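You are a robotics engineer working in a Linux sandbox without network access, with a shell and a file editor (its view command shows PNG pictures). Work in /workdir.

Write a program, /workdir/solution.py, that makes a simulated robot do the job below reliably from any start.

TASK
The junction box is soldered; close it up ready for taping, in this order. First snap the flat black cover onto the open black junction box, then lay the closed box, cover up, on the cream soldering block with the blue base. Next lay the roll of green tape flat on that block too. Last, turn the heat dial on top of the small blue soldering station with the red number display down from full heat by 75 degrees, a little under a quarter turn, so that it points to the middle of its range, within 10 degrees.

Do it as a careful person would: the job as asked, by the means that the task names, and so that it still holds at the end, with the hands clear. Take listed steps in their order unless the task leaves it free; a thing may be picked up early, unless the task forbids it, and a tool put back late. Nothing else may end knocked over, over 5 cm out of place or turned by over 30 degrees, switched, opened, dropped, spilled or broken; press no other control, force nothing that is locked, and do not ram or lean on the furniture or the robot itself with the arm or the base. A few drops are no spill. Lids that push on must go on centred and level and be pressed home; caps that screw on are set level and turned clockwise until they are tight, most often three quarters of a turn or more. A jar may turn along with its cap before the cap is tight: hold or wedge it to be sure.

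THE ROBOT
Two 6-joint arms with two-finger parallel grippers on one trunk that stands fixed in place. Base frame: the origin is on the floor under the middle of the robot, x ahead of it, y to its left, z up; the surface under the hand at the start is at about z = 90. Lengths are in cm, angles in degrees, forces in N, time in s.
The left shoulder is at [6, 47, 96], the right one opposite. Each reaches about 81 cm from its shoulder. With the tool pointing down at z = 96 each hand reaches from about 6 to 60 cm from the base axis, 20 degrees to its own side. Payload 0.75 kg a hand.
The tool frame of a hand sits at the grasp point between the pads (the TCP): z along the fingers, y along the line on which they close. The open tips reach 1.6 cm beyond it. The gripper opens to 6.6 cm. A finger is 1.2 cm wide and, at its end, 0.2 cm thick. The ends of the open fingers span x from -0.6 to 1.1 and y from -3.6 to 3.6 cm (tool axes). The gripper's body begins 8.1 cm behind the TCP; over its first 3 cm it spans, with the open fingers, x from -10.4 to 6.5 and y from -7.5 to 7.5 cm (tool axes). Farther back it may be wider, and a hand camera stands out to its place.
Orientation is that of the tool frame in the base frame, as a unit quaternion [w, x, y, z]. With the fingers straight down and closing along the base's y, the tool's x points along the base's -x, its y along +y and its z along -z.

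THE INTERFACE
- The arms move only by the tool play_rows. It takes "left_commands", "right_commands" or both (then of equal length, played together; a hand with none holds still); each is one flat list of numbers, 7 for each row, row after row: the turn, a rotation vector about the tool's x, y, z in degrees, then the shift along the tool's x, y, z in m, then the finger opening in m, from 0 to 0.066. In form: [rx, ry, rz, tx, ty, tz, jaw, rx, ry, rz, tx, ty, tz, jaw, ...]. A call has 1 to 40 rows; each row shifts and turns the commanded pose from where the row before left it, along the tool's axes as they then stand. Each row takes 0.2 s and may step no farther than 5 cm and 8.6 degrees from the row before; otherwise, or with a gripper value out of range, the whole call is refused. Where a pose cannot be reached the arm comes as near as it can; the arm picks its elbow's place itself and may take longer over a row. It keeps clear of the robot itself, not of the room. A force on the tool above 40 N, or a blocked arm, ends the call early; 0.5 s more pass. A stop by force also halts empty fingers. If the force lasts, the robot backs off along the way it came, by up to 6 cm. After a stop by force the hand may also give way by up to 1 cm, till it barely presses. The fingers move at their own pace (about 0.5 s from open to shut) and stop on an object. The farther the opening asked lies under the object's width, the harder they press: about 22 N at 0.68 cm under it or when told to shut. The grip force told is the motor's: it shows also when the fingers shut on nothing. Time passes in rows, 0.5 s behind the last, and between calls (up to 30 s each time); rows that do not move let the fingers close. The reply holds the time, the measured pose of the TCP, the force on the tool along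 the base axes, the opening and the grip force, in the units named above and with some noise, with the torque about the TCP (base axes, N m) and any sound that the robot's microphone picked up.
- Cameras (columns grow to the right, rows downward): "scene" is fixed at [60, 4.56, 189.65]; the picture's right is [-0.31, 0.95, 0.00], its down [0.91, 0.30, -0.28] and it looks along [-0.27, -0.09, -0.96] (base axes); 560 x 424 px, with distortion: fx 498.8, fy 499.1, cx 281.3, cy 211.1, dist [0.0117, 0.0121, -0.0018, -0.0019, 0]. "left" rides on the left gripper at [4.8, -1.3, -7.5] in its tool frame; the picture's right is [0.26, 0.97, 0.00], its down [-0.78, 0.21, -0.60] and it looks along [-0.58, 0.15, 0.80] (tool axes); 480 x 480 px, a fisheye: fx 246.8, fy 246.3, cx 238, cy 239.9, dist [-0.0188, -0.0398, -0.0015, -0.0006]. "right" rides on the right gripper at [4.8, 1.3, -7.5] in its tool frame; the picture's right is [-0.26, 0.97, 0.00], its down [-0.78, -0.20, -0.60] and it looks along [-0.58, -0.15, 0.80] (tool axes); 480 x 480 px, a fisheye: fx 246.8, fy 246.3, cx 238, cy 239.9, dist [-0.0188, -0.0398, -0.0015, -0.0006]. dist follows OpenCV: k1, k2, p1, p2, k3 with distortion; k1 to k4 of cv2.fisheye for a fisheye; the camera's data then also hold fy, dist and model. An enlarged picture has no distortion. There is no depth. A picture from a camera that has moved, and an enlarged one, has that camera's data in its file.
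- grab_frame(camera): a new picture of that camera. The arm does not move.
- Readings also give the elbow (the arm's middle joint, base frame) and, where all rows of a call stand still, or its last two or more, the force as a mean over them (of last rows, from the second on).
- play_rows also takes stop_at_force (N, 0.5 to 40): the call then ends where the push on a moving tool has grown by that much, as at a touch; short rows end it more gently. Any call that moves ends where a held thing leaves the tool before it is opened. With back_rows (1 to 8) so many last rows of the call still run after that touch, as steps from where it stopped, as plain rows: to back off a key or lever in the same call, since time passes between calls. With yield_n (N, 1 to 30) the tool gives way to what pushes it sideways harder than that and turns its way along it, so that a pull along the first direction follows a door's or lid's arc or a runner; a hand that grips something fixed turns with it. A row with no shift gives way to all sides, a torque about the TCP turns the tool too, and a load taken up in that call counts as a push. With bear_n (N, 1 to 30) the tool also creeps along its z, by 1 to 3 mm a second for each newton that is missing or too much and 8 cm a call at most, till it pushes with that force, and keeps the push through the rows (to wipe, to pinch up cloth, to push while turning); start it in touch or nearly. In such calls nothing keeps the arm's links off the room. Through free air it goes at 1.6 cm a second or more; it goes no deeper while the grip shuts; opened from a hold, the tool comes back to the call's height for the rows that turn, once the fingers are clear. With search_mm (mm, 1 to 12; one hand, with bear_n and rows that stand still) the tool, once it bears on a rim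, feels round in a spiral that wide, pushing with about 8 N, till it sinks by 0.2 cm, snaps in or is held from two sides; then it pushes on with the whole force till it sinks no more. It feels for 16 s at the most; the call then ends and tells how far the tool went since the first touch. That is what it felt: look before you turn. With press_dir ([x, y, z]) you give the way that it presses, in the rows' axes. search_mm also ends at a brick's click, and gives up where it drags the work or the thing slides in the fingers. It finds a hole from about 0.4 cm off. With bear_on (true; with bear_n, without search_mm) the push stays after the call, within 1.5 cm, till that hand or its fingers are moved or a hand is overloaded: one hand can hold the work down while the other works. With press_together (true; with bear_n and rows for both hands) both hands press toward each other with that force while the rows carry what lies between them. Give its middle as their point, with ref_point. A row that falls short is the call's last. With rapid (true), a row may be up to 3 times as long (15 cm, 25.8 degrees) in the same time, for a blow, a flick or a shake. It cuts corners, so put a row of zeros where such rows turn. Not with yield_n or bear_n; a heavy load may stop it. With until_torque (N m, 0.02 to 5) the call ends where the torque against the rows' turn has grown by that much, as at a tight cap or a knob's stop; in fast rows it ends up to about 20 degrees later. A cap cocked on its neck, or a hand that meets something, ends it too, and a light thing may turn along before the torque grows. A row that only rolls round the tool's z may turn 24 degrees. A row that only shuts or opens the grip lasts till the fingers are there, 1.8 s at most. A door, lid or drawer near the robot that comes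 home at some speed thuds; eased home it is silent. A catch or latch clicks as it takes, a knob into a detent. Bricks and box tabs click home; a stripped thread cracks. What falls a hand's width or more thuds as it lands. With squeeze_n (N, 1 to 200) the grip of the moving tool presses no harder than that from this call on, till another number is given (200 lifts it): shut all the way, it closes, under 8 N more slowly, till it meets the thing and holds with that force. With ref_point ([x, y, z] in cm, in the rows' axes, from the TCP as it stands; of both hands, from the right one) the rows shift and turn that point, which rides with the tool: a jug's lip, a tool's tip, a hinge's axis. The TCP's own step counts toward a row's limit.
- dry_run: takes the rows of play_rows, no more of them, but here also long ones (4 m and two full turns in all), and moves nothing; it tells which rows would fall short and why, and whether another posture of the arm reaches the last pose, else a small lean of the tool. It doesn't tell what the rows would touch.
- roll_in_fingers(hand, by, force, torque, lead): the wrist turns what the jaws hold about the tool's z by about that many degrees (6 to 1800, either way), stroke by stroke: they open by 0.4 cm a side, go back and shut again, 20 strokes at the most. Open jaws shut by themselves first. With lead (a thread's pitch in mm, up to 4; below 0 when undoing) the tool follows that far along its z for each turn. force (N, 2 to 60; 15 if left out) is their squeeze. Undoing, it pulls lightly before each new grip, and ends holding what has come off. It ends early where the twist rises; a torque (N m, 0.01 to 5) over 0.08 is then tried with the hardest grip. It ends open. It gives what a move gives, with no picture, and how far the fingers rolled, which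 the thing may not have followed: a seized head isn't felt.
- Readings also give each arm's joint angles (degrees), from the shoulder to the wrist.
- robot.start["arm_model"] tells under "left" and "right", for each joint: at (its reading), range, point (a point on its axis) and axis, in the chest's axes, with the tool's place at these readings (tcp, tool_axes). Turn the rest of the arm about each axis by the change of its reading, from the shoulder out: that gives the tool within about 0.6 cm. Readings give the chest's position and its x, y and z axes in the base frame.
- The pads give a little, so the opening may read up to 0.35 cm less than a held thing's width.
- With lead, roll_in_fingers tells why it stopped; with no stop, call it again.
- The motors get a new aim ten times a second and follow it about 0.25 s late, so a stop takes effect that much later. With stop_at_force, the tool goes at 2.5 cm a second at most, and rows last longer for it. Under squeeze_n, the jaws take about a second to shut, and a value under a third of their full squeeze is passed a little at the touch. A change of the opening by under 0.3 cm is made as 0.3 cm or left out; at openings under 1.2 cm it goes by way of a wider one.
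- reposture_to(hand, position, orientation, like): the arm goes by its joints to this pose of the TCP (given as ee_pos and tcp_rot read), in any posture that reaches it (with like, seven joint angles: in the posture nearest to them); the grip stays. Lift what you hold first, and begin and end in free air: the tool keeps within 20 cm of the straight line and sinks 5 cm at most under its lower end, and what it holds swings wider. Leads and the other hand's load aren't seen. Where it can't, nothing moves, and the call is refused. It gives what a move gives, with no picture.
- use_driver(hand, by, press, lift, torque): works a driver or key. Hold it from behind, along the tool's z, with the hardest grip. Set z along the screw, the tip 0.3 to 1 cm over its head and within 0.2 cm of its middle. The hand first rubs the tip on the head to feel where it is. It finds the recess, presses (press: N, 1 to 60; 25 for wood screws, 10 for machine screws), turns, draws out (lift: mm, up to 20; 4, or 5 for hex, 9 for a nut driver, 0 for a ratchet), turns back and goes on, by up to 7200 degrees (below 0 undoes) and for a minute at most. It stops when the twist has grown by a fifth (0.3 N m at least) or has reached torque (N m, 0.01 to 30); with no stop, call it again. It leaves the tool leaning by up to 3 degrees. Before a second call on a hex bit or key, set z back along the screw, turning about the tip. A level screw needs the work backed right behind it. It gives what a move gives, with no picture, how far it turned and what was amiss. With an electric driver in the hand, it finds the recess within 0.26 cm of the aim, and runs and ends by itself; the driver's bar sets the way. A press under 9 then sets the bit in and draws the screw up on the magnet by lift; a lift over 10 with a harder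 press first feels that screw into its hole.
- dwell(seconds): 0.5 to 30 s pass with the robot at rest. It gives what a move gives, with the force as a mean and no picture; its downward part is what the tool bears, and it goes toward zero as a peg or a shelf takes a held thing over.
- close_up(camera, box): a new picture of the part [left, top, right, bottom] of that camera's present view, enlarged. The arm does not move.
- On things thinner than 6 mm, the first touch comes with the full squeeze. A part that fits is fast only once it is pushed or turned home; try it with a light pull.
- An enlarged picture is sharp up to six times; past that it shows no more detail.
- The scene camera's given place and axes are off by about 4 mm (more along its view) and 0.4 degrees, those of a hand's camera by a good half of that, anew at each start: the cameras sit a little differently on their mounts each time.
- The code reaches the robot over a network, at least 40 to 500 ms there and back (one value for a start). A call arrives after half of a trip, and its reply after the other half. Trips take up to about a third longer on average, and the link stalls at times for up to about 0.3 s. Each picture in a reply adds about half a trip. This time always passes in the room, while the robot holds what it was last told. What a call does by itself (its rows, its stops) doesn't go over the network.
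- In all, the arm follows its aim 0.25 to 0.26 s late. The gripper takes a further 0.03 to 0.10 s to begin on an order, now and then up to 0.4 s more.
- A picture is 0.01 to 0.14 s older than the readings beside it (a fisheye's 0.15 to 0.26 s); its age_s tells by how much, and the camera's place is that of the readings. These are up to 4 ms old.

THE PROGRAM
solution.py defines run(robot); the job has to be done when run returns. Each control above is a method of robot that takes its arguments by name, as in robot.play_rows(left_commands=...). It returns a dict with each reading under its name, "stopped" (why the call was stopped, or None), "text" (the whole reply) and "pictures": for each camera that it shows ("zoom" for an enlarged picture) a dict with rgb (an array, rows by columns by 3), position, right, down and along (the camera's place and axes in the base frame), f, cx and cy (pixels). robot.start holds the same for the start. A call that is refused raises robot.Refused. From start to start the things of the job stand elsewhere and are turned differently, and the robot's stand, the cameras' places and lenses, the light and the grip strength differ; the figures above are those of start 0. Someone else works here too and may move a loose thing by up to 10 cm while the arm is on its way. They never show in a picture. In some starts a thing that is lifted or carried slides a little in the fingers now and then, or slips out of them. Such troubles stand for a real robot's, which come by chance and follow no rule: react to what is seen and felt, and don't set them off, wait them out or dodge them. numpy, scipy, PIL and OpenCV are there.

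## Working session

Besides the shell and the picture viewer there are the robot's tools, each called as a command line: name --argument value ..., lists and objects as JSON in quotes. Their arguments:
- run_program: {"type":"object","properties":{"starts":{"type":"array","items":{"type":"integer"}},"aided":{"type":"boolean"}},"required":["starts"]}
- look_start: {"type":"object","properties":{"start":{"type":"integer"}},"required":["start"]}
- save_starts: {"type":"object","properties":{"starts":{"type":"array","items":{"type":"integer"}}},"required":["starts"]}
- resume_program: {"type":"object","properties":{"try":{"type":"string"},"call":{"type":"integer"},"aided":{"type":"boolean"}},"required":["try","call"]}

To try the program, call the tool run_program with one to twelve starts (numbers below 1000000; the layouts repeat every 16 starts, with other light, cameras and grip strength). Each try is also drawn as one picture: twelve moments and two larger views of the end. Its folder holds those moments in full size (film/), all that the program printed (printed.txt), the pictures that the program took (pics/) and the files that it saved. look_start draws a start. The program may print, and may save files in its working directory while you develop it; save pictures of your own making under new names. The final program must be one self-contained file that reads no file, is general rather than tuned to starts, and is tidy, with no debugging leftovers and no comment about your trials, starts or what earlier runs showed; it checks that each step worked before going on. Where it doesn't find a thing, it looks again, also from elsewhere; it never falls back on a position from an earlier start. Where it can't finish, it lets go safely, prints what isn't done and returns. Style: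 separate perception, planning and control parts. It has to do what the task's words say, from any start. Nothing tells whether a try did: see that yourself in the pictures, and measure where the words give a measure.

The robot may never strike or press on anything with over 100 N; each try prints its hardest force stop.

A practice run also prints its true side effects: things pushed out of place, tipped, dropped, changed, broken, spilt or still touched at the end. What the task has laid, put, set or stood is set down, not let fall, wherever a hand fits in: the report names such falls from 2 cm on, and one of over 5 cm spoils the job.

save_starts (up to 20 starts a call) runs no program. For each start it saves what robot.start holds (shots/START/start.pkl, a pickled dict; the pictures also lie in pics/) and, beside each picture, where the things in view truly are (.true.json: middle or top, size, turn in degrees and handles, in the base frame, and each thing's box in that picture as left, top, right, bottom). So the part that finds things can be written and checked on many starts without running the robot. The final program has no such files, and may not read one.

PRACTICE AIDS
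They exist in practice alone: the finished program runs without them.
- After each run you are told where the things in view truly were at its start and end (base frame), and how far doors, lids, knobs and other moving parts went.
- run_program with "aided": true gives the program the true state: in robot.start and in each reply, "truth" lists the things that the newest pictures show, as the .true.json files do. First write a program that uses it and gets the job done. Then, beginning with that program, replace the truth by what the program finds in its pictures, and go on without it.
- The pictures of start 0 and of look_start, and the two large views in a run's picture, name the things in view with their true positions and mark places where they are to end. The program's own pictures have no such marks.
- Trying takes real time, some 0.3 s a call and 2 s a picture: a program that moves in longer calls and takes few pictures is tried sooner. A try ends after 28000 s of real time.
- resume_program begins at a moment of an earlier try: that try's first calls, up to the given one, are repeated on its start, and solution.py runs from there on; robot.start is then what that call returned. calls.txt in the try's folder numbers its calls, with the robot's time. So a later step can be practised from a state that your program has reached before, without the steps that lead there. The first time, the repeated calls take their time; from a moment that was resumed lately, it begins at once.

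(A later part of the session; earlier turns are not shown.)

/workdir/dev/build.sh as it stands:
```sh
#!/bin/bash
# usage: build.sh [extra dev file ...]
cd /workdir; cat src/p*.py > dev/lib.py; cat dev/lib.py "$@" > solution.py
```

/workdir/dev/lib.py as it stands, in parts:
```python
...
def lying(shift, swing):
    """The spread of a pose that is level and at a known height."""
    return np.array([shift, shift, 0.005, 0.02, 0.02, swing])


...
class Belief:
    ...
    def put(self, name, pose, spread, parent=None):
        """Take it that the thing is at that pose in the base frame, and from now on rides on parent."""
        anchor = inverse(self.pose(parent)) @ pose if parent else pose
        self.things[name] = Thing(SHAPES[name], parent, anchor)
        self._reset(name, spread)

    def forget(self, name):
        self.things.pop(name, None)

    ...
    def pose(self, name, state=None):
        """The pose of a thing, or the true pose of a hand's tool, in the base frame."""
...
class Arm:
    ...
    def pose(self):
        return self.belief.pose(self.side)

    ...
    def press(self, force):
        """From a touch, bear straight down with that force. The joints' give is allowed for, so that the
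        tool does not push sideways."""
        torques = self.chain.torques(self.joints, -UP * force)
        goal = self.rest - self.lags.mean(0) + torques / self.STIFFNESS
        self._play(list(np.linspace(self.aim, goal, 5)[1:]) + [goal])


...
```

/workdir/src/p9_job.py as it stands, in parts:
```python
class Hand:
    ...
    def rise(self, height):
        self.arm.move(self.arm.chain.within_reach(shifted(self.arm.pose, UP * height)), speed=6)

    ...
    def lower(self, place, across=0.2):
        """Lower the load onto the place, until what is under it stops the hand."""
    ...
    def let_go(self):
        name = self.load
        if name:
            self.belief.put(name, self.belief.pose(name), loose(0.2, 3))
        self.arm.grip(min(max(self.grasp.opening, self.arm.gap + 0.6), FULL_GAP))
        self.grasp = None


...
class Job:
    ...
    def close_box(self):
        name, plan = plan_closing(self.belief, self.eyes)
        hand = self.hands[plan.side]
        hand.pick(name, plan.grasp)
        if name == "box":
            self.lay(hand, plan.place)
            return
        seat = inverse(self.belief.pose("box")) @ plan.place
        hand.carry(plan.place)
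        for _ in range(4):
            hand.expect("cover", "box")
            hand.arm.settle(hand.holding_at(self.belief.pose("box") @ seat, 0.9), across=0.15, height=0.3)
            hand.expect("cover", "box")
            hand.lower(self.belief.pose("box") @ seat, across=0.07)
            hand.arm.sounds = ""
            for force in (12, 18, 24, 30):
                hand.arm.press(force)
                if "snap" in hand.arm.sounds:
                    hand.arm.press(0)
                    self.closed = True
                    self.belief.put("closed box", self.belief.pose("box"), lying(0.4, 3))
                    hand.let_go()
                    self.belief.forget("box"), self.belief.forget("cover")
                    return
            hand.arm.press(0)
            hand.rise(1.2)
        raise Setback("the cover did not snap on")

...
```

```bash
cd /workdir; cut -c1-190 runs/015_start9/debug.txt | head -150
```

```text
1     mv l [ 26.64  11.49 112.58] err [ 0.01  0.   -0.09] bend [ 49. 107.  60.] F [-9.5, 16.1, -13.8] 6.59
2     mv l [ 21.85  39.94 117.57] err [-0.53  0.69  0.45] bend [ 84. 115.  22.] F [7.3, -4.2, 9.5] 6.59
3   see left ['left fingers'] leftF:47/0/0 chi 1 [ 0. -0.  0.  0.  0.  0.] 
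4     mv r [ 26.53 -11.86 112.6 ] err [ 0.03 -0.   -0.01] bend [ 50. 107. -60.] F [-8.3, -15.8, -12.5] 6.59
5     mv r [ 21.83 -39.96 117.57] err [-0.53 -0.59  0.33] bend [ 84. 115. -22.] F [7.5, 2.3, 8.4] 6.59
6   see right ['right fingers'] rightF:46/0/0 chi 2 [-0. -0.  0.  0. -0.  0.] 
7   see scene ['block'] leftF:1/0/0 block:58/0/0 chi 1  
8   see scene ['block'] block:204/0/0 chi 7  
8  verify block True 1.04 (54.41,13.57,90.00 h88 t0)
8   see scene ['station'] leftF:1/0/0 block:58/0/0 station:45/0/0 chi 1  
9   see scene ['station'] station:182/0/0 chi 25  
9  verify station True 0.97 (67.65,-15.27,90.00 h-0 t0)
9   see scene ['tape'] leftF:1/0/0 block:58/0/0 station:45/0/0 tape:21/0/0 chi 3  
10   see scene ['tape'] block:71/0/0 tape:144/13/5 chi 4  
10  verify tape True 1.00 (41.11,12.77,90.00 h7 t0)
10   see scene ['box'] leftF:1/0/0 block:58/0/0 station:45/0/0 tape:18/3/0 box:21/0/0 chi 2  
11   see scene ['box'] block:33/0/0 tape:11/0/0 box:136/0/8 chi 2  
11  verify box True 0.88 (38.50,3.66,90.00 h-92 t0)
11   see scene ['cover'] leftF:1/0/0 block:58/0/0 station:45/0/0 tape:18/3/0 box:21/0/0 chi 1  
12   see scene ['cover'] box:85/0/1 cover:147/0/0 chi 0  
12  verify cover True 0.98 (31.68,3.96,90.00 h90 t0)
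12 PLAN cover cost 0.5 left lean 10 tip [0.   0.   0.08] open 5.2 to (38.50,3.68,91.37 h88 t0)
13     mv l [31.68  3.41 99.77] err [ 0.07 -0.01 -0.49] bend [ 58.  79. -33.] F [4.1, -4.9, 6.9] 5.22
14   see left ['cover'] leftF:40/0/2 rightF:1/0/1 block:33/0/0 station:3/0/0 tape:23/1/0 box:49/0/0 cover:62/0/0 chi 6 [-0.35 -0.4   0.14  0.9  -0.16  0.04] 
15     mv l [31.68  3.39 94.77] err [ 0.04  0.07 -0.28] bend [ 65.  70. -33.] F [2.2, -4.2, 6.9] 5.22
16   see left ['cover'] leftF:41/0/0 block:22/0/0 tape:19/2/0 box:42/0/1 cover:80/0/0 chi 25 [0.05 0.04 0.27 0.16 0.1  0.09] 
17     mv l [31.8   3.32 92.99] err [ 0.08  0.04 -0.07] bend [ 67.  67. -33.] F [1.9, -3.2, 5.6] 5.22
18     mv l [31.8   3.32 91.87] err [ 0.05 -0.01  0.05] bend [ 68.  65. -33.] F [3.4, -3.9, 9.8] 5.18
19   see left ['cover'] leftF:46/0/0 block:17/0/0 tape:9/4/0 box:38/0/0 cover:93/0/0 chi 7 [ 0.06 -0.01  0.07 -0.04 -0.07  0.11] 
20     grip 0.0 3.77
21     mv l [31.8   3.31 93.65] err [ 0.14 -0.04  0.27] bend [ 66.  68. -33.] F [-0.2, 1.9, -9.6] 3.77
22   see left ['cover'] leftF:21/0/0 block:21/0/0 station:1/0/0 tape:18/2/0 box:47/0/0 cover:76/0/0 chi 2 [ 0.02  0.    0.03 -0.07  0.03  0.06] ('held', array([-0.02,  0.02,  0.02,  0.56, -0
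22   way [31.94  3.29 95.01] [33.9   3.23 95.01] [36.5   3.15 95.01] [38.46  3.09 95.01] [38.46  3.09 95.01]
23     mv l [38.46  3.09 95.01] err [ 0.06  0.02 -0.1 ] bend [ 50.  77. -40.] F [-14.7, 19.0, -5.2] 3.77
24   see left ['cover', 'box'] leftF:24/0/0 block:34/0/0 station:1/0/0 tape:29/5/0 box:16/0/0 cover:59/0/0 chi 3 [-0.04  0.    0.02 -0.08  0.05 -0.1 ] ('held', array([-0.02,  0.02,  0.01,  0
25     mv l [38.44  3.04 94.11] err [0.08 0.02 0.15] bend [ 51.  75. -40.] F [2.8, -4.8, 6.6] 3.77
26   see left ['cover', 'box'] leftF:24/0/0 block:33/0/0 tape:30/4/0 box:14/0/1 cover:57/0/1 chi 1 [-0.02 -0.01 -0.01 -0.03 -0.01  0.03] ('held', array([-0.02,  0.02,  0.01,  0.59, -0.02, -0
27     mv l [38.45  3.04 93.92] err [0.06 0.04 0.05] bend [ 51.  75. -40.] F [2.7, -4.4, 5.8] 3.77
28 !! snap None
28     mv l [38.45  3.04 93.02] err [ 0.16 -0.13  0.21] bend [ 52.  73. -40.] F [9.4, -10.9, 14.9] 3.77
29     press 12 [38.6   2.9  93.23] [1.4, -0.2, 10.3]
30     press 18 [38.57  2.94 93.22] [1.4, -2.3, 14.9]
31     press 24 [38.55  3.   93.21] [7.0, -8.6, 22.6]
32     press 30 [38.53  3.03 93.2 ] [5.4, -7.0, 26.2]
33     press 0 [38.55  2.97 93.24] [3.4, -4.6, 0.8]
34     mv l [38.55  2.97 94.44] err [ 0.01 -0.02 -0.13] bend [ 51.  74. -40.] F [1.9, -1.9, -8.1] 3.77
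35   see left ['cover', 'box'] leftF:24/0/0 block:33/0/0 tape:31/3/0 box:14/0/0 cover:53/0/5 chi 48 [ 0.05  0.01  0.02 -0.06  0.03  0.04] ('held', array([-0.02,  0.02,  0.02,  0.7 , -0.33,  
36     mv l [38.44  2.77 94.12] err [ 0.    0.04 -0.02] bend [ 51.  75. -40.] F [-14.9, 19.6, -3.6] 3.77
37   see left ['cover', 'box'] leftF:24/0/0 block:33/0/0 station:1/0/0 tape:29/3/0 box:13/0/0 cover:53/0/3 chi 10 [-0.   -0.   -0.01 -0.01  0.01 -0.05] ('held', array([-0.02,  0.02,  0.02,  
38     mv l [38.44  2.66 93.92] err [-0.02  0.02 -0.26] bend [ 51.  74. -39.] F [1.8, -0.5, 5.1] 3.77
39     mv l [38.44  2.66 93.02] err [-0.04 -0.16  0.18] bend [ 51.  73. -39.] F [4.6, -4.7, 10.0] 3.77
40     press 12 [38.32  2.61 93.2 ] [-11.9, 14.5, 0.8]
41     press 18 [38.34  2.61 93.18] [5.3, -8.9, 17.4]
42     press 24 [38.34  2.64 93.17] [-5.2, 5.1, 13.7]
43     press 30 [38.31  2.66 93.17] [6.8, -10.9, 26.7]
44     press 0 [38.37  2.56 93.21] [-7.5, 9.7, -5.5]
45     mv l [38.37  2.56 94.41] err [ 0.03 -0.01 -0.08] bend [ 50.  75. -40.] F [-1.2, 1.8, -9.3] 3.77
46   see left ['cover', 'box'] leftF:24/0/0 block:33/0/0 station:3/0/0 tape:29/1/0 box:13/0/0 cover:53/0/5 chi 66 [ 0.04  0.05 -0.02  0.04  0.06 -0.09] ('held', array([-0.02,  0.02,  0.02,  
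47     mv l [38.4   2.37 94.12] err [ 0.16 -0.02  0.01] bend [ 49.  75. -39.] F [-15.1, 18.5, -3.8] 3.77
48     mv l [38.4   2.37 94.12] err [-0.14  0.11 -0.11] bend [ 49.  76. -39.] F [16.5, -22.1, 1.3] 3.77
49     mv l [38.4   2.37 94.12] err [-0.07  0.02 -0.07] bend [ 49.  76. -39.] F [14.5, -18.6, 0.4] 3.77
50   see left ['cover', 'box'] leftF:24/0/0 block:35/0/0 station:2/0/0 tape:24/3/0 box:12/0/1 cover:53/0/2 chi 15 [-0.02  0.02 -0.02 -0.01 -0.02 -0.02] ('held', array([-0.02,  0.02,  0.01,  
51     mv l [38.4   2.22 93.92] err [ 0.12 -0.11  0.21] bend [ 49.  75. -39.] F [-6.4, 10.3, -0.5] 3.77
52     mv l [38.4   2.22 93.92] err [ 0.18 -0.08 -0.03] bend [ 49.  75. -39.] F [-10.7, 13.5, -2.6] 3.77
53     mv l [38.4   2.22 93.92] err [-0.15  0.1  -0.07] bend [ 50.  75. -39.] F [17.2, -21.0, 0.6] 3.77
54     mv l [38.4   2.22 93.92] err [-0.1   0.02 -0.16] bend [ 50.  75. -39.] F [-14.6, 19.8, -5.6] 3.77
55     mv l [38.4   2.22 93.92] err [ 0.1   0.04 -0.  ] bend [ 49.  75. -39.] F [-15.8, 18.9, -5.7] 3.77
56     mv l [38.4   2.22 93.92] err [ 0.05  0.01 -0.09] bend [ 49.  75. -39.] F [12.9, -15.4, -0.8] 3.77
57     mv l [38.4   2.22 93.02] err [-0.01 -0.01  0.22] bend [ 50.  74. -39.] F [-3.4, 6.5, 3.7] 3.77
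58     press 12 [38.29  2.35 93.22] [-11.7, 14.6, 0.9]
59     press 18 [38.3   2.34 93.2 ] [-5.3, 6.7, 8.3]
60     press 24 [38.29  2.36 93.19] [-3.3, 4.6, 13.8]
61     press 30 [38.25  2.41 93.2 ] [-9.4, 13.1, 15.1]
62     press 0 [38.31  2.26 93.25] [-5.4, 6.5, -3.7]
63     mv l [38.31  2.26 94.45] err [ 0.1  -0.19  0.18] bend [ 47.  77. -39.] F [-2.7, 4.1, -8.7] 3.77
64   see left ['cover', 'box'] leftF:24/0/0 block:44/0/0 station:4/0/0 tape:23/2/0 box:14/0/0 cover:56/0/4 chi 91 [ 0.05 -0.    0.04 -0.19 -0.04  0.14] ('held', array([-0.03,  0.02,  0.02,  
65     mv l [38.38  1.83 94.11] err [-0.18  0.08 -0.33] bend [ 47.  77. -38.] F [-14.8, 20.5, -5.8] 3.77
66     mv l [38.38  1.83 94.11] err [-0.04 -0.02 -0.07] bend [ 47.  77. -38.] F [-3.8, 3.6, -8.3] 3.77
67   see left ['cover', 'box'] leftF:24/0/0 block:45/0/0 station:3/0/0 tape:20/2/0 box:13/0/1 cover:55/0/2 chi 20 [-0.04 -0.01  0.01 -0.03 -0.    0.04] ('held', array([-0.03,  0.02,  0.01,  
68     mv l [38.38  1.64 93.91] err [-0.04 -0.08  0.2 ] bend [ 46.  77. -38.] F [4.1, -4.9, 5.8] 3.77
69     mv l [38.38  1.64 93.91] err [ 0.05 -0.13  0.03] bend [ 46.  76. -38.] F [4.8, -5.9, 4.8] 3.77
70     mv l [38.38  1.64 93.91] err [ 0.05 -0.14  0.38] bend [ 46.  76. -38.] F [10.1, -14.7, -2.1] 3.77
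71     mv l [38.38  1.64 93.91] err [-0.1   0.05 -0.18] bend [ 46.  77. -38.] F [-15.0, 20.2, -6.3] 3.77
72     mv l [38.38  1.64 93.91] err [ 0.03  0.1  -0.16] bend [ 46.  77. -38.] F [5.6, -8.6, -5.1] 3.77
73     mv l [38.38  1.64 93.91] err [0.18 0.03 0.19] bend [ 47.  76. -38.] F [14.6, -16.4, 0.5] 3.77
74     mv l [38.38  1.64 93.01] err [-0.01 -0.08  0.35] bend [ 48.  75. -38.] F [2.5, -4.7, 6.0] 3.77
75     press 12 [38.29  1.66 93.17] [10.5, -14.7, 12.9]
76     press 18 [38.3   1.67 93.16] [12.4, -15.0, 17.0]
77     press 24 [38.21  1.78 93.13] [-8.3, 10.1, 10.5]
78     press 30 [38.21  1.79 93.12] [5.1, -6.3, 22.5]
79     press 0 [38.35  1.56 93.21] [12.0, -14.5, 3.8]
80     mv l [38.35  1.56 94.41] err [-0.05  0.07 -0.32] bend [ 47.  76. -38.] F [-1.5, 2.7, -8.5] 3.77
80 SETBACK the cover did not snap on
80   way [38.29  1.63 94.89] [36.59  0.74 94.89] [34.31 -0.44 94.89] [32.61 -1.33 94.89] [32.61 -1.33 93.64]
81     mv l [32.61 -1.33 93.64] err [ 0.16 -0.    0.32] bend [51. 73.  0.] F [1.9, -3.0, 4.8] 3.77
82     mv l [32.61 -1.33 92.54] err [ 0.19 -0.21  0.59] bend [52. 71.  0.] F [8.9, -15.5, 13.6] 3.77
83     mv l [32.61 -1.33 92.54] err [ 0.18 -0.22  0.59] bend [52. 71.  0.] F [6.3, -10.1, 12.6] 3.77
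84     mv l [32.61 -1.33 92.54] err [ 0.09 -0.17  0.58] bend [52. 71.  1.] F [5.8, -8.9, 12.2] 3.77
85     mv l [32.61 -1.33 92.54] err [ 0.07 -0.15  0.57] bend [52. 71.  1.] F [9.7, -17.3, 18.9] 3.77
86     mv l [32.61 -1.33 92.54] err [ 0.07 -0.08  0.59] bend [53. 70.  0.] F [2.6, -4.7, 15.8] 3.77
87     mv l [32.61 -1.33 92.54] err [ 0.11 -0.19  0.58] bend [52. 71.  1.] F [-9.2, 17.9, 7.2] 3.77
88     mv l [32.61 -1.33 91.64] err [ 0.12 -0.17  1.46] bend [54. 69.  0.] F [9.4, -19.2, 30.3] 3.77
89     mv l [32.61 -1.33 91.34] err [ 0.09 -0.15  1.74] bend [55. 69.  0.] F [-4.4, 8.1, 21.2] 3.77
90     mv l [32.61 -1.33 91.04] err [ 0.05 -0.05  2.06] bend [55. 69.  1.] F [-1.2, 1.3, 27.2] 3.77
91 !! None stopped in row 1 (left hand): the force on the tool passed its limit at 40 N (the readings are from after the stop); the commanded pose is now the measured one
91 SETBACK the left arm stopped: stopped in row 1 (left hand): the force on the tool passed its limit at 40 N (the readings are from after the stop); the commanded pose is now the measured o
92     grip 5.85 5.88
93     mv l [32.58 -1.06 94.79] err [-0.29  0.16 -0.11] bend [53. 73.  0.] F [-1.4, 2.4, -9.8] 5.88
94     mv l [ 21.85  39.94 117.57] err [-0.67  0.36 -0.34] bend [ 86. 115.  22.] F [6.8, -4.2, 9.0] 5.88
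95   see scene ['block'] leftF:1/0/0 block:58/0/0 station:45/0/0 tape:20/1/0 box:0/21/0 chi 1  
96   see scene ['block'] block:203/0/0 tape:58/1/0 box:0/17/0 chi 2  
96  verify block True 1.03 (53.91,13.93,89.99 h88 t0)
96   see scene ['station'] leftF:1/0/0 block:58/0/0 station:45/0/0 tape:21/0/0 box:0/21/0 chi 1  
97   see scene ['station'] station:181/0/0 chi 4  
97  verify station True 0.98 (67.87,-15.22,90.01 h-0 t0)
97   see scene ['tape'] leftF:1/0/0 block:58/0/0 station:45/0/0 tape:21/0/0 box:0/21/0 chi 1  
98   see scene ['tape'] block:71/0/0 tape:145/13/4 chi 1  
98  verify tape True 1.00 (41.29,12.74,90.00 h6 t0)
98   see scene ['box'] leftF:1/0/0 block:58/0/0 station:45/0/0 tape:19/2/0 box:0/21/0 chi 1  
99   see scene ['box'] block:27/0/0 box:0/145/0 cover:85/0/0 chi 8  
99  verify box False -0.04 (38.61,2.15,90.02 h-91 t0)
99   see scene ['cover'] leftF:1/0/0 block:58/0/0 station:45/0/0 tape:19/2/0 box:0/21/0 chi 1  
100   see scene ['cover'] box:0/84/0 cover:157/0/2 chi 0  
100  verify cover True 0.74 (32.38,-0.86,91.23 h119 t1)
100   see scene ['box'] leftF:1/0/0 block:58/0/0 station:45/0/0 tape:19/2/0 box:10/0/11 chi 1  
101   see scene ['box'] box:66/0/112 chi 0  
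101  verify box False 0.39 (46.00,-7.50,90.00 h0 t0)
101   see scene ['box'] leftF:1/0/0 block:58/0/0 station:45/0/0 tape:19/2/0 box:3/0/0 chi 2  
102   see scene ['box'] cover:52/0/0 box:30/0/0 chi 4  
102  verify box False 0.24 (32.55,-1.19,91.99 h-60 t0)
102   see scene ['box'] leftF:1/0/0 block:58/0/0 station:45/0/0 tape:19/2/0 box:7/6/3 chi 14  
103   see scene ['box'] box:19/74/33 chi 0  
103  verify box False 0.42 (88.50,1.00,90.00 h42 t0)
103   see scene ['box'] leftF:1/0/0 block:58/0/0 station:43/0/0 tape:19/2/0 box:7/11/0 chi 1  
104   see scene ['box'] station:51/0/0 box:20/77/34 chi 22  
104  verify box False 0.47 (84.25,-4.25,90.00 h-126 t0)
104 SETBACK the box is not to be seen
105   see scene ['block'] leftF:1/0/0 block:58/0/0 station:45/0/0 tape:20/1/0 chi 1  
106   see scene ['block'] block:203/0/0 tape:56/3/0 chi 2  
106  verify block True 1.03 (53.93,13.93,89.99 h88 t0)
106   see scene ['station'] leftF:1/0/0 block:58/0/0 station:45/0/0 tape:20/1/0 chi 1  
107   see scene ['station'] station:181/0/0 chi 3  
107  verify station True 0.98 (67.91,-15.22,90.01 h-0 t0)
107   see scene ['tape'] leftF:1/0/0 block:58/0/0 station:45/0/0 tape:21/0/0 chi 1  
108   see scene ['tape'] block:71/0/0 tape:145/15/2 chi 1  
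108  verify tape True 1.00 (41.32,12.73,90.00 h7 t0)
108   see scene ['cover'] leftF:1/0/0 block:58/0/0 station:45/0/0 tape:20/1/0 chi 1  
109   see scene ['cover'] cover:158/0/1 chi 0  
109  verify cover True 0.74 (32.37,-0.86,91.22 h119 t1)
109   see scene ['box'] leftF:1/0/0 block:58/0/0 station:45/0/0 tape:20/1/0 box:10/0/11 chi 1  
```

View /workdir/runs/015_start9/film.png

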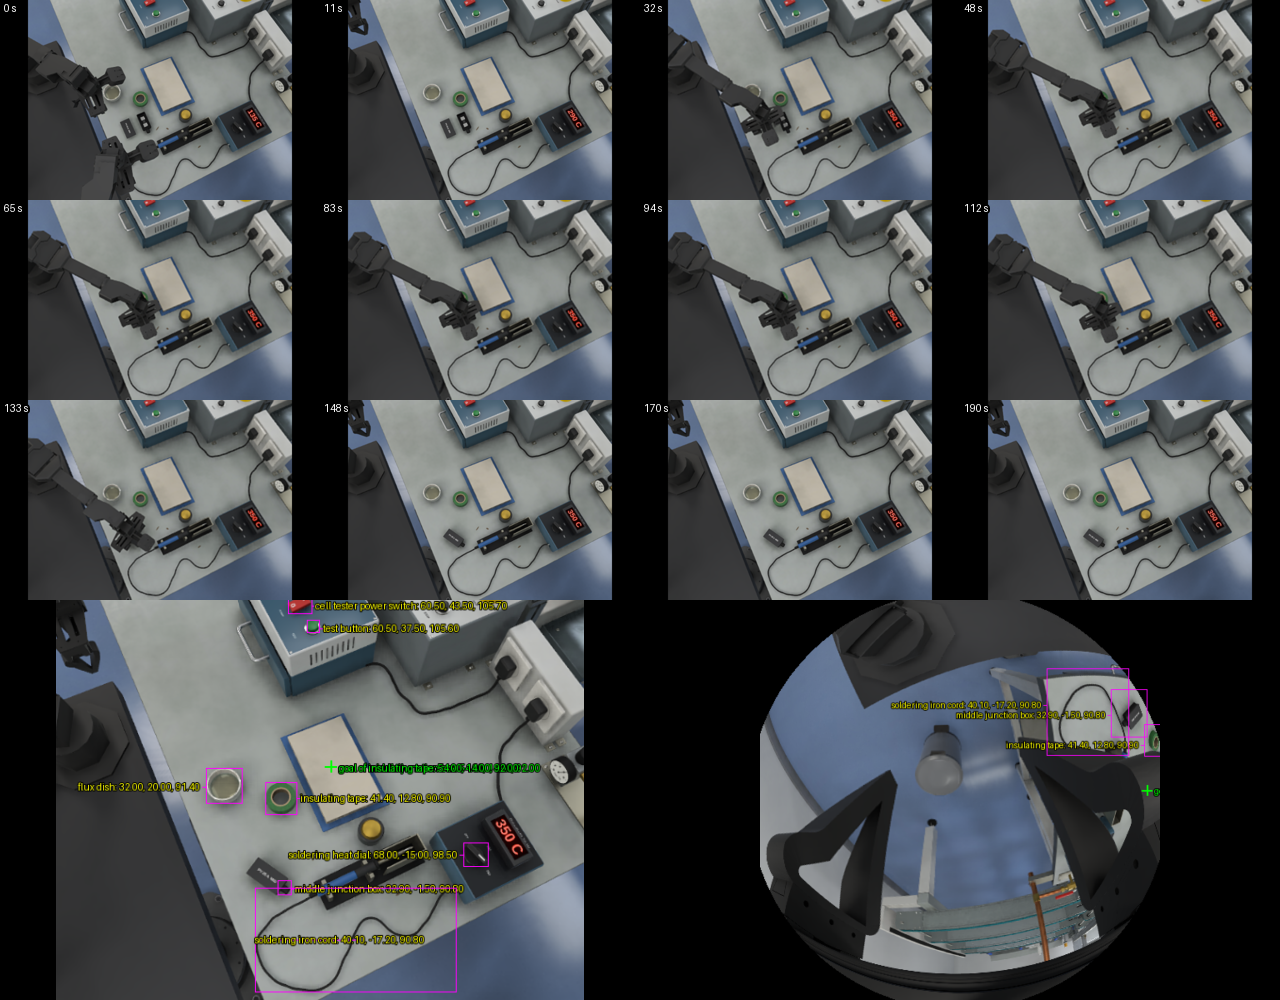

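```bash
cd /workdir; python3 - <<'E'
s=open('src/p9_job.py').read()
old=s[s.index("            hand.lower(self.belief.pose(\"box\") @ seat, across=0.07)"):s.index("            hand.arm.press(0)\n            hand.rise(1.2)")]
new='''            hand.arm.sounds = ""
            hand.lower(self.belief.pose("box") @ seat, across=0.07)
            for force in (12, 18, 24, 30):
                if "snap" not in hand.arm.sounds:
                    hand.arm.press(force)
            if "snap" in hand.arm.sounds:
                hand.arm.press(0)
                self.closed = True
                self.belief.put("closed box", self.belief.pose("box"), lying(0.4, 3))
                hand.let_go()
                self.belief.forget("box"), self.belief.forget("cover")
                return
'''
s=s.replace(old,new)
open('src/p9_job.py','w').write(s)
E
dev/build.sh dev/rec.py
```

```text
(no output)
```

run_program --starts '[9]' --aided true

```text
start 9: the program ran to its end; ended at 213 s after 144 calls; force stops 0; side effects: none; picture: runs/016_start9/film.png
truly, at the start (base frame, cm): middle junction box middle [38.8, 2.9, 90.8], turned -92.0 degrees; soldering block top [54.0, 14.0, 92.0], turned -92.0 degrees; insulating tape middle [41.4, 12.8, 90.9], turned -95.0 degrees; soldering heat dial middle [68.0, -15.0, 98.5], turned to 75.0 degrees (shut -75.0, open 75.0); flux dish middle [32.0, 20.0, 91.4], turned -90.0 degrees; middle junction box lid middle [32.0, 4.0, 90.3], turned -90.0 degrees; soldering iron cord middle [40.1, -17.2, 90.8]; soldering iron middle [48.7, -8.3, 95.0], turned -90.0 degrees; soldering iron stand middle [50.7, -8.5, 93.6], turned -90.0 degrees; soldering block middle [54.0, 14.0, 91.0], turned -92.0 degrees; soldering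 tip cleaner middle [54.5, -1.5, 92.1], turned -90.0 degrees; grey bench drawer middle [40.2, 15.0, 73.9], slid to 0.0 (shut 0.0, open 36.0); test button middle [60.5, 37.5, 105.6], slid to -0.0 (shut 0.0, open 0.5)
truly, at the end (base frame, cm): middle junction box middle [54.3, 9.4, 92.8], turned -47.0 degrees; soldering block top [54.0, 14.0, 92.0], turned -92.0 degrees; insulating tape middle [53.3, 19.0, 92.9], turned -77.0 degrees; soldering heat dial middle [68.0, -15.0, 98.5], turned to 7.1 degrees (shut -75.0, open 75.0); flux dish middle [32.0, 20.0, 91.4], turned -90.0 degrees; soldering iron cord middle [40.1, -17.2, 90.8]; cell tester power switch middle [60.5, 43.5, 105.7], turned to 8.0 degrees (shut 8.0, open -8.0); test button middle [60.5, 37.5, 105.6], slid to -0.0 (shut 0.0, open 0.5)
truly, parts that move: soldering heat dial turns from -75 (shut) to 75 (open) degrees: 75 at the start, 7.1 to 75 on the way, 7.1 at the end; grey bench drawer slides from 0 (shut) to 360 (open) mm: 0 at the start, 0 to 0 on the way, 0 at the end; test button slides from 0 (shut) to 5 (open) mm: -0 at the start, -0 to -0 on the way, -0 at the end; cell tester power switch turns from 8 (shut) to -8 (open) degrees: 8 at the start, 8 to 8 on the way, 8 at the end; cell tester drawer slides from 0 (shut) to 165 (open) mm: 0 at the start, 0 to 0 on the way, 0 at the end; air valve lever turns from 0 (shut) to 90 (open) degrees: 90 at the start, 90 to 90 on the way, 90 at the end
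```

```bash
cd /workdir; grep -v "see scene" runs/016_start9/debug.txt | sed -n '30,200p' | sed -e 's/  */ /g' -e "s/('held', array(//" | cut -c1-170
```

```text
29 !! snap None
29 press 18 [38.51 3.05 93.18] [-7.9, 8.6, 8.3]
30 press 0 [38.56 2.97 93.23] [-6.4, 7.8, -3.9]
31 grip 5.25 5.29
32 mv l [38.54 2.98 96.22] err [ 0.01 -0.08 -0.03] bend [ 47. 79. -40.] F [-0.5, 2.5, -9.4] 5.29
33 mv l [ 21.85 39.94 117.57] err [-0.45 0.47 0.01] bend [ 85. 114. 23.] F [7.5, -4.0, 9.8] 5.29
35 verify block True 1.03 (53.90,13.77,89.99 h88 t0)
36 verify station True 0.98 (67.84,-15.42,90.01 h-0 t0)
37 verify tape True 1.00 (41.27,12.60,90.00 h2 t0)
38 verify closed box True 0.77 (38.65,3.44,90.02 h-91 t0)
38 PLAN closed box cost 1.0 left lean 26 tip [0. 0. 0.6] open 5.2 to (53.74,9.77,91.99 h-47 t0)
39 mv l [ 38.65 3.38 100.4 ] err [0.02 0.25 0.05] bend [ 59. 67. -45.] F [0.1, 1.3, 3.9] 5.29
40 see left ['closed box'] leftF:31/0/16 block:25/0/0 station:15/3/0 tape:22/0/0 closed box:37/0/0 chi 5 [ 0.01 0.05 -0.02 0.11 0.07 -0.36] 
41 mv l [38.61 3.31 95.39] err [0. 0.16 0.01] bend [ 66. 59. -44.] F [3.3, -2.9, 6.6] 5.29
42 see left ['closed box'] leftF:40/0/7 block:29/0/0 tape:28/3/0 closed box:62/0/0 chi 3 [ 0.01 -0.08 0.03 -0.02 0.15 0.04] 
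43 mv l [38.62 3.34 94.46] err [-0.03 0.01 -0.04] bend [ 67. 58. -45.] F [4.1, -2.2, 6.3] 5.29
44 mv l [38.62 3.34 92.49] err [ 0.05 -0.05 0. ] bend [ 68. 55. -45.] F [2.7, -2.8, 5.8] 5.29
45 see left ['closed box'] leftF:40/0/1 rightF:2/0/0 block:30/0/0 tape:36/3/0 closed box:77/0/0 chi 7 [-0.04 -0.05 0.04 -0.2 0.19 0.09] 
46 grip 0.0 3.77
47 mv l [38.59 3.24 94.23] err [-0.17 0.1 0.05] bend [ 67. 58. -45.] F [-0.6, 0.6, -8.9] 3.77
48 see left ['closed box'] leftF:14/0/4 block:29/0/0 station:6/0/0 tape:31/3/0 closed box:58/0/7 chi 1 [ 0.01 0.01 0.01 0.04 -0. 0.03] [ 0.02, 0.01, 0.01, 0.47, -0.18, 0.
48 way [38.43 3.35 96.19] [43.04 5.24 96.19] [49.2 7.77 96.19] [53.82 9.67 96.19] [53.82 9.67 96.19]
49 mv l [53.82 9.67 96.19] err [-0. 0.05 -0.08] bend [ 48. 60. -11.] F [-20.4, 13.7, -6.0] 3.77
50 see left ['closed box'] leftF:18/0/0 block:30/0/0 station:29/0/3 closed box:65/0/0 chi 2 [ 0.08 0.15 -0.01 -0.17 0.2 0.34] [ 0.02, -0.01, 0. , 0.16, -0.17, -0.01]))
51 mv l [53.82 9.67 95.1 ] err [-0.13 0.01 -0.37] bend [ 51. 57. -11.] F [4.0, -1.6, 6.1] 3.77
52 mv l [53.82 9.67 95.1 ] err [-0.09 -0.06 -0.24] bend [ 50. 58. -11.] F [-9.3, 8.1, 0.7] 3.77
53 mv l [53.82 9.67 94.2 ] err [0.03 0.02 0.2 ] bend [ 51. 57. -11.] F [1.6, -1.3, 5.4] 3.77
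54 grip 5.15 5.18
55 mv l [53.83 9.67 97.41] err [ 0.02 -0.06 -0.17] bend [ 46. 62. -11.] F [-3.9, 2.9, -8.7] 5.18
56 mv l [ 21.85 39.94 117.57] err [-0.47 0.37 0.65] bend [ 84. 115. 23.] F [6.7, -4.2, 9.1] 5.18
58 verify block True 0.99 (53.91,13.74,89.99 h88 t0)
59 verify station True 0.98 (67.84,-15.45,90.01 h-0 t0)
60 verify tape True 1.00 (41.29,12.58,90.00 h0 t0)
61 verify closed box True 0.88 (53.78,9.77,91.92 h-47 t2)
61 PLAN tape cost 0.7 left lean 10 tip [1.05 2.31 0.5 ] open 2.5 to (53.11,18.78,92.00 h13 t0)
62 mv l [ 42.8 14.63 100.19] err [0.05 0.04 0.35] bend [64. 76. 13.] F [3.0, -2.6, 7.2] 2.55
63 see left ['tape'] leftF:41/0/1 block:53/0/0 station:7/0/1 tape:54/3/0 closed box:32/0/0 chi 4 [ 0.04 -0.08 -0.02 -0.21 -0.12 -0.14] 
64 mv l [42.76 14.66 95.19] err [ 0.12 -0.05 0.34] bend [71. 67. 13.] F [2.9, -2.2, 5.8] 2.55
65 see left ['tape'] leftF:27/0/1 block:38/0/0 station:8/0/1 tape:61/3/0 closed box:37/0/0 chi 5 [ 0. 0.01 0.05 0.21 -0.02 0.05] 
66 mv l [42.79 14.65 94.18] err [-0. 0.06 0.04] bend [72. 65. 13.] F [2.3, -3.4, 7.6] 2.55
67 mv l [42.79 14.65 92.28] err [-0.02 0.01 0.1 ] bend [74. 63. 13.] F [1.4, -0.8, 4.7] 2.55
68 see left ['tape'] leftF:23/0/1 block:31/0/0 station:9/0/2 tape:66/4/0 closed box:39/0/0 chi 4 [-0.05 0.02 0.03 0.15 -0.02 0.07] 
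69 grip 0.0 1.37
70 mv l [42.78 14.58 94.12] err [-0.09 0.03 0.06] bend [72. 65. 13.] F [-1.0, 1.4, -9.8] 1.37
71 see left ['tape'] leftF:12/0/0 block:28/0/0 tape:52/5/0 closed box:22/0/0 chi 5 [ 0.01 0. 0.03 -0.07 0.05 -0.01] [ 0.21, 0.01, 0.02, -0.73, -0.41, -1.33]))
71 way [42.68 14.62 96.13] [46.05 16.53 96.13] [50.54 19.07 96.13] [53.91 20.98 96.13] [53.91 20.98 96.13]
72 mv l [53.91 20.98 96.13] err [ 0.03 -0.05 -0.18] bend [48. 78. 13.] F [-15.7, 8.1, -3.6] 1.37
73 see left ['tape'] leftF:13/0/0 block:78/0/0 station:2/0/0 tape:52/4/0 closed box:31/0/1 chi 4 [-0.02 -0.05 -0.09 -0.24 -0.03 0.03] [ 0.18, 0.01, 0.04, -0.69, 0.22, -1.
74 mv l [53.88 20.99 95.02] err [ 0.04 -0. -0.39] bend [51. 75. 14.] F [24.4, -13.0, 1.9] 1.37
75 mv l [53.88 20.99 95.02] err [-0.18 0.09 -0.12] bend [52. 75. 14.] F [22.9, -12.2, 3.1] 1.37
76 mv l [53.88 20.99 94.12] err [-0.01 -0.06 0.35] bend [52. 74. 14.] F [-4.4, 4.5, 7.0] 1.33
77 grip 2.55 2.55
78 mv l [53.88 20.92 97.49] err [ 0.01 -0.06 -0.16] bend [47. 80. 14.] F [-2.8, 0.6, -8.9] 2.55
79 mv l [ 21.85 39.94 117.57] err [-0.44 0.38 0.64] bend [ 84. 115. 24.] F [6.9, -3.9, 7.3] 2.55
81 verify block True 0.97 (53.86,13.72,89.99 h88 t0)
82 verify station True 0.98 (67.82,-15.47,90.02 h-0 t0)
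83 verify tape False 0.87 (53.20,18.80,91.79 h16 t10)
84 verify closed box True 0.84 (53.69,9.68,92.01 h-47 t0)
85 verify tape True 1.00 (53.17,18.68,92.03 h5 t0)
86 DIAL -69.13932508578516
86 PLAN dial right 44.99999999999999 58.0
87 DIAL -68.93033798800009
88 mv r [ 60.43 -24.08 106.02] err [ 0.09 -0.11 -0.78] bend [74. 34. 31.] F [1.9, 1.1, 6.3] 6.59
89 see right ['station'] rightF:38/2/6 block:0/12/0 station:89/9/12 closed box:3/0/2 tape:7/0/0 chi 11 [ 0.62 -0.38 -0.87 2.11 2.17 -1.99] 
90 mv r [ 66.26 -18.37 103.02] err [ 0.12 0.06 -0.65] bend [53. 34. 25.] F [-22.0, -5.9, -3.6] 0.0
91 see right ['station'] rightF:8/0/4 block:4/7/0 station:127/8/9 chi 3 [0. 0.03 0.1 0.08 0.05 0.12] 
92 mv r [ 66.23 -18.41 101.62] err [ 0.05 -0. -0.51] bend [56. 32. 26.] F [24.9, 7.2, -0.5] 0.0
93 mv r [ 66.23 -18.41 101.62] err [-0.03 -0.02 -0.33] bend [56. 32. 26.] F [0.0, 0.8, -8.1] 0.0
94 mv r [ 66.23 -18.41 100.02] err [-0.04 -0.03 -0.05] bend [58. 30. 26.] F [4.3, 0.0, 6.3] 0.0
95 mv r [ 66.89 -18.48 100.02] err [-0.09 -0.06 -0.08] bend [56. 31. 26.] F [-25.0, -6.3, -1.6] 0.0
96 mv r [ 67.55 -18.34 100.02] err [ 0.06 -0. -0.04] bend [52. 32. 26.] F [-23.2, -7.0, -2.7] 0.0
97 mv r [ 68.39 -18.27 100.02] err [-0.01 0.03 -0.04] bend [49. 33. 26.] F [-23.8, -5.8, -2.9] 0.0
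98 mv r [ 68.85 -17.78 100.02] err [ 0.09 -0.1 0.07] bend [47. 33. 26.] F [-23.5, -7.6, -1.4] 0.0
99 mv r [ 69.14 -17.18 100.02] err [ 0.18 -0.28 0.1 ] bend [44. 34. 26.] F [-25.3, -9.3, -2.9] 0.0
100 mv r [ 69.32 -17.45 102.62] err [-0.08 0.36 -0.14] bend [40. 38. 26.] F [-0.3, 0.0, -7.9] 0.0
101 mv r [ 69.24 -17.1 105.49] err [ 0.07 0.06 -0.2 ] bend [34. 42. 26.] F [-29.6, -9.3, -6.4] 0.0
102 mv r [ 21.83 -39.96 117.57] err [-0.57 -0.52 0.43] bend [ 85. 114. -24.] F [7.5, 3.1, 8.8] 0.0
104 verify block True 0.97 (53.89,13.72,89.99 h88 t0)
105 verify station True 0.98 (67.93,-15.42,90.03 h-0 t0)
106 verify tape True 1.00 (53.19,18.69,92.03 h6 t0)
107 verify closed box True 0.83 (53.73,9.70,92.01 h-47 t1)
108 DIAL -12.49861748808141
108 PLAN dial right 39.99999999999999 56.0
109 DIAL -12.525311391909247
110 mv r [ 62.28 -23.2 106.06] err [ 0.01 -0.24 0.31] bend [68. 32. 23.] F [3.0, 1.4, 6.6] 6.59
111 see right ['station'] rightF:36/0/10 block:6/7/0 station:97/15/11 chi 1 [ 0.02 -0.16 -0.05 -0.01 0.14 0.02] 
112 mv r [ 68.41 -18.06 103.06] err [-0.16 0.04 -0.1 ] bend [46. 35. 20.] F [-24.7, -9.5, -4.6] 0.0
113 see right ['station'] rightF:10/1/1 station:112/3/12 chi 3 [-0.04 0.01 -0.03 0.16 -0.07 -0.14] 
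114 mv r [ 68.43 -18.06 101.66] err [ 0.08 -0.18 -0.19] bend [47. 33. 20.] F [-12.5, -1.8, 0.3] 0.0
115 mv r [ 68.43 -18.06 100.06] err [0.01 0.08 0.15] bend [49. 31. 20.] F [-0.1, -1.3, 4.6] 0.0
116 mv r [ 68.82 -17.6 100.06] err [0.01 0.11 0.12] bend [46. 32. 20.] F [-25.8, -8.7, -3.5] 0.0
117 mv r [ 69.07 -17.05 100.06] err [ 0.04 -0.18 0.03] bend [45. 32. 19.] F [-24.4, -10.0, -2.0] 0.0
118 mv r [ 69.1 -17.23 102.59] err [-0.03 0.11 -0.06] bend [41. 36. 19.] F [-2.2, -1.5, -7.8] 0.0
119 mv r [ 69.07 -17.12 105.52] err [ 0.02 0.1 -0.04] bend [35. 41. 19.] F [-28.5, -10.4, -7.7] 0.0
120 mv r [ 21.83 -39.96 117.57] err [-0.26 -0.73 0.17] bend [ 85. 113. -23.] F [6.0, 3.6, 6.9] 0.0
122 verify block True 0.97 (53.89,13.72,89.99 h88 t0)
123 verify station True 0.98 (67.93,-15.41,90.04 h-0 t0)
124 verify tape True 1.00 (53.19,18.70,92.03 h7 t0)
125 verify closed box True 0.84 (53.73,9.70,92.01 h-47 t1)
126 DIAL -8.131537058400843
126 PLAN dial right 39.99999999999999 56.0
127 DIAL -8.091770752515002
128 mv r [ 62.4 -23.08 106.07] err [-0.09 -0.1 0.07] bend [68. 32. 23.] F [-3.5, 0.1, 2.6] 6.59
129 see right ['station'] rightF:37/0/9 block:6/8/0 station:96/15/14 closed box:1/0/0 chi 2 [ 0.02 0.07 -0.03 0.3 -0.06 -0.05] 
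130 mv r [ 68.53 -17.96 103.07] err [-0.2 0.1 0.09] bend [45. 35. 19.] F [-24.6, -9.1, -5.1] 0.0
131 see right ['station'] rightF:8/1/3 station:106/4/9 chi 3 [-0.01 -0.11 0.02 0.01 0.12 0.03] 
132 mv r [ 68.53 -17.96 101.66] err [-0. -0.01 -0.15] bend [46. 34. 19.] F [0.0, 0.7, 5.4] 0.0
133 mv r [ 68.53 -17.96 100.06] err [0.02 0.08 0.04] bend [48. 31. 20.] F [4.4, 2.1, 6.6] 0.0
134 mv r [ 68.84 -17.54 100.06] err [-0.04 0.03 0.24] bend [47. 32. 19.] F [-22.9, -9.5, -2.2] 0.0
135 mv r [ 69.05 -17.07 100.07] err [ 0.07 -0.01 -0.08] bend [45. 32. 19.] F [-24.9, -9.4, -3.9] 0.0
136 mv r [ 69.11 -17.08 102.49] err [-0.05 0.01 0.01] bend [41. 35. 19.] F [-2.4, -1.3, -9.8] 0.0
137 mv r [ 69.07 -17.07 105.5 ] err [0.05 0.03 0.26] bend [35. 41. 18.] F [-27.2, -10.3, -7.8] 0.0
138 mv r [ 21.83 -39.96 117.57] err [-0.35 -0.61 0.09] bend [ 85. 114. -23.] F [7.8, 4.8, 8.6] 0.0
140 verify block True 0.97 (53.88,13.71,89.99 h88 t0)
141 verify station True 0.98 (67.91,-15.42,90.04 h-0 t0)
142 verify tape True 1.00 (53.18,18.68,92.03 h7 t0)
143 verify closed box True 0.84 (53.73,9.69,92.02 h-47 t1)
144 DIAL -4.770996841167024
144 cpu 36.498081073
```

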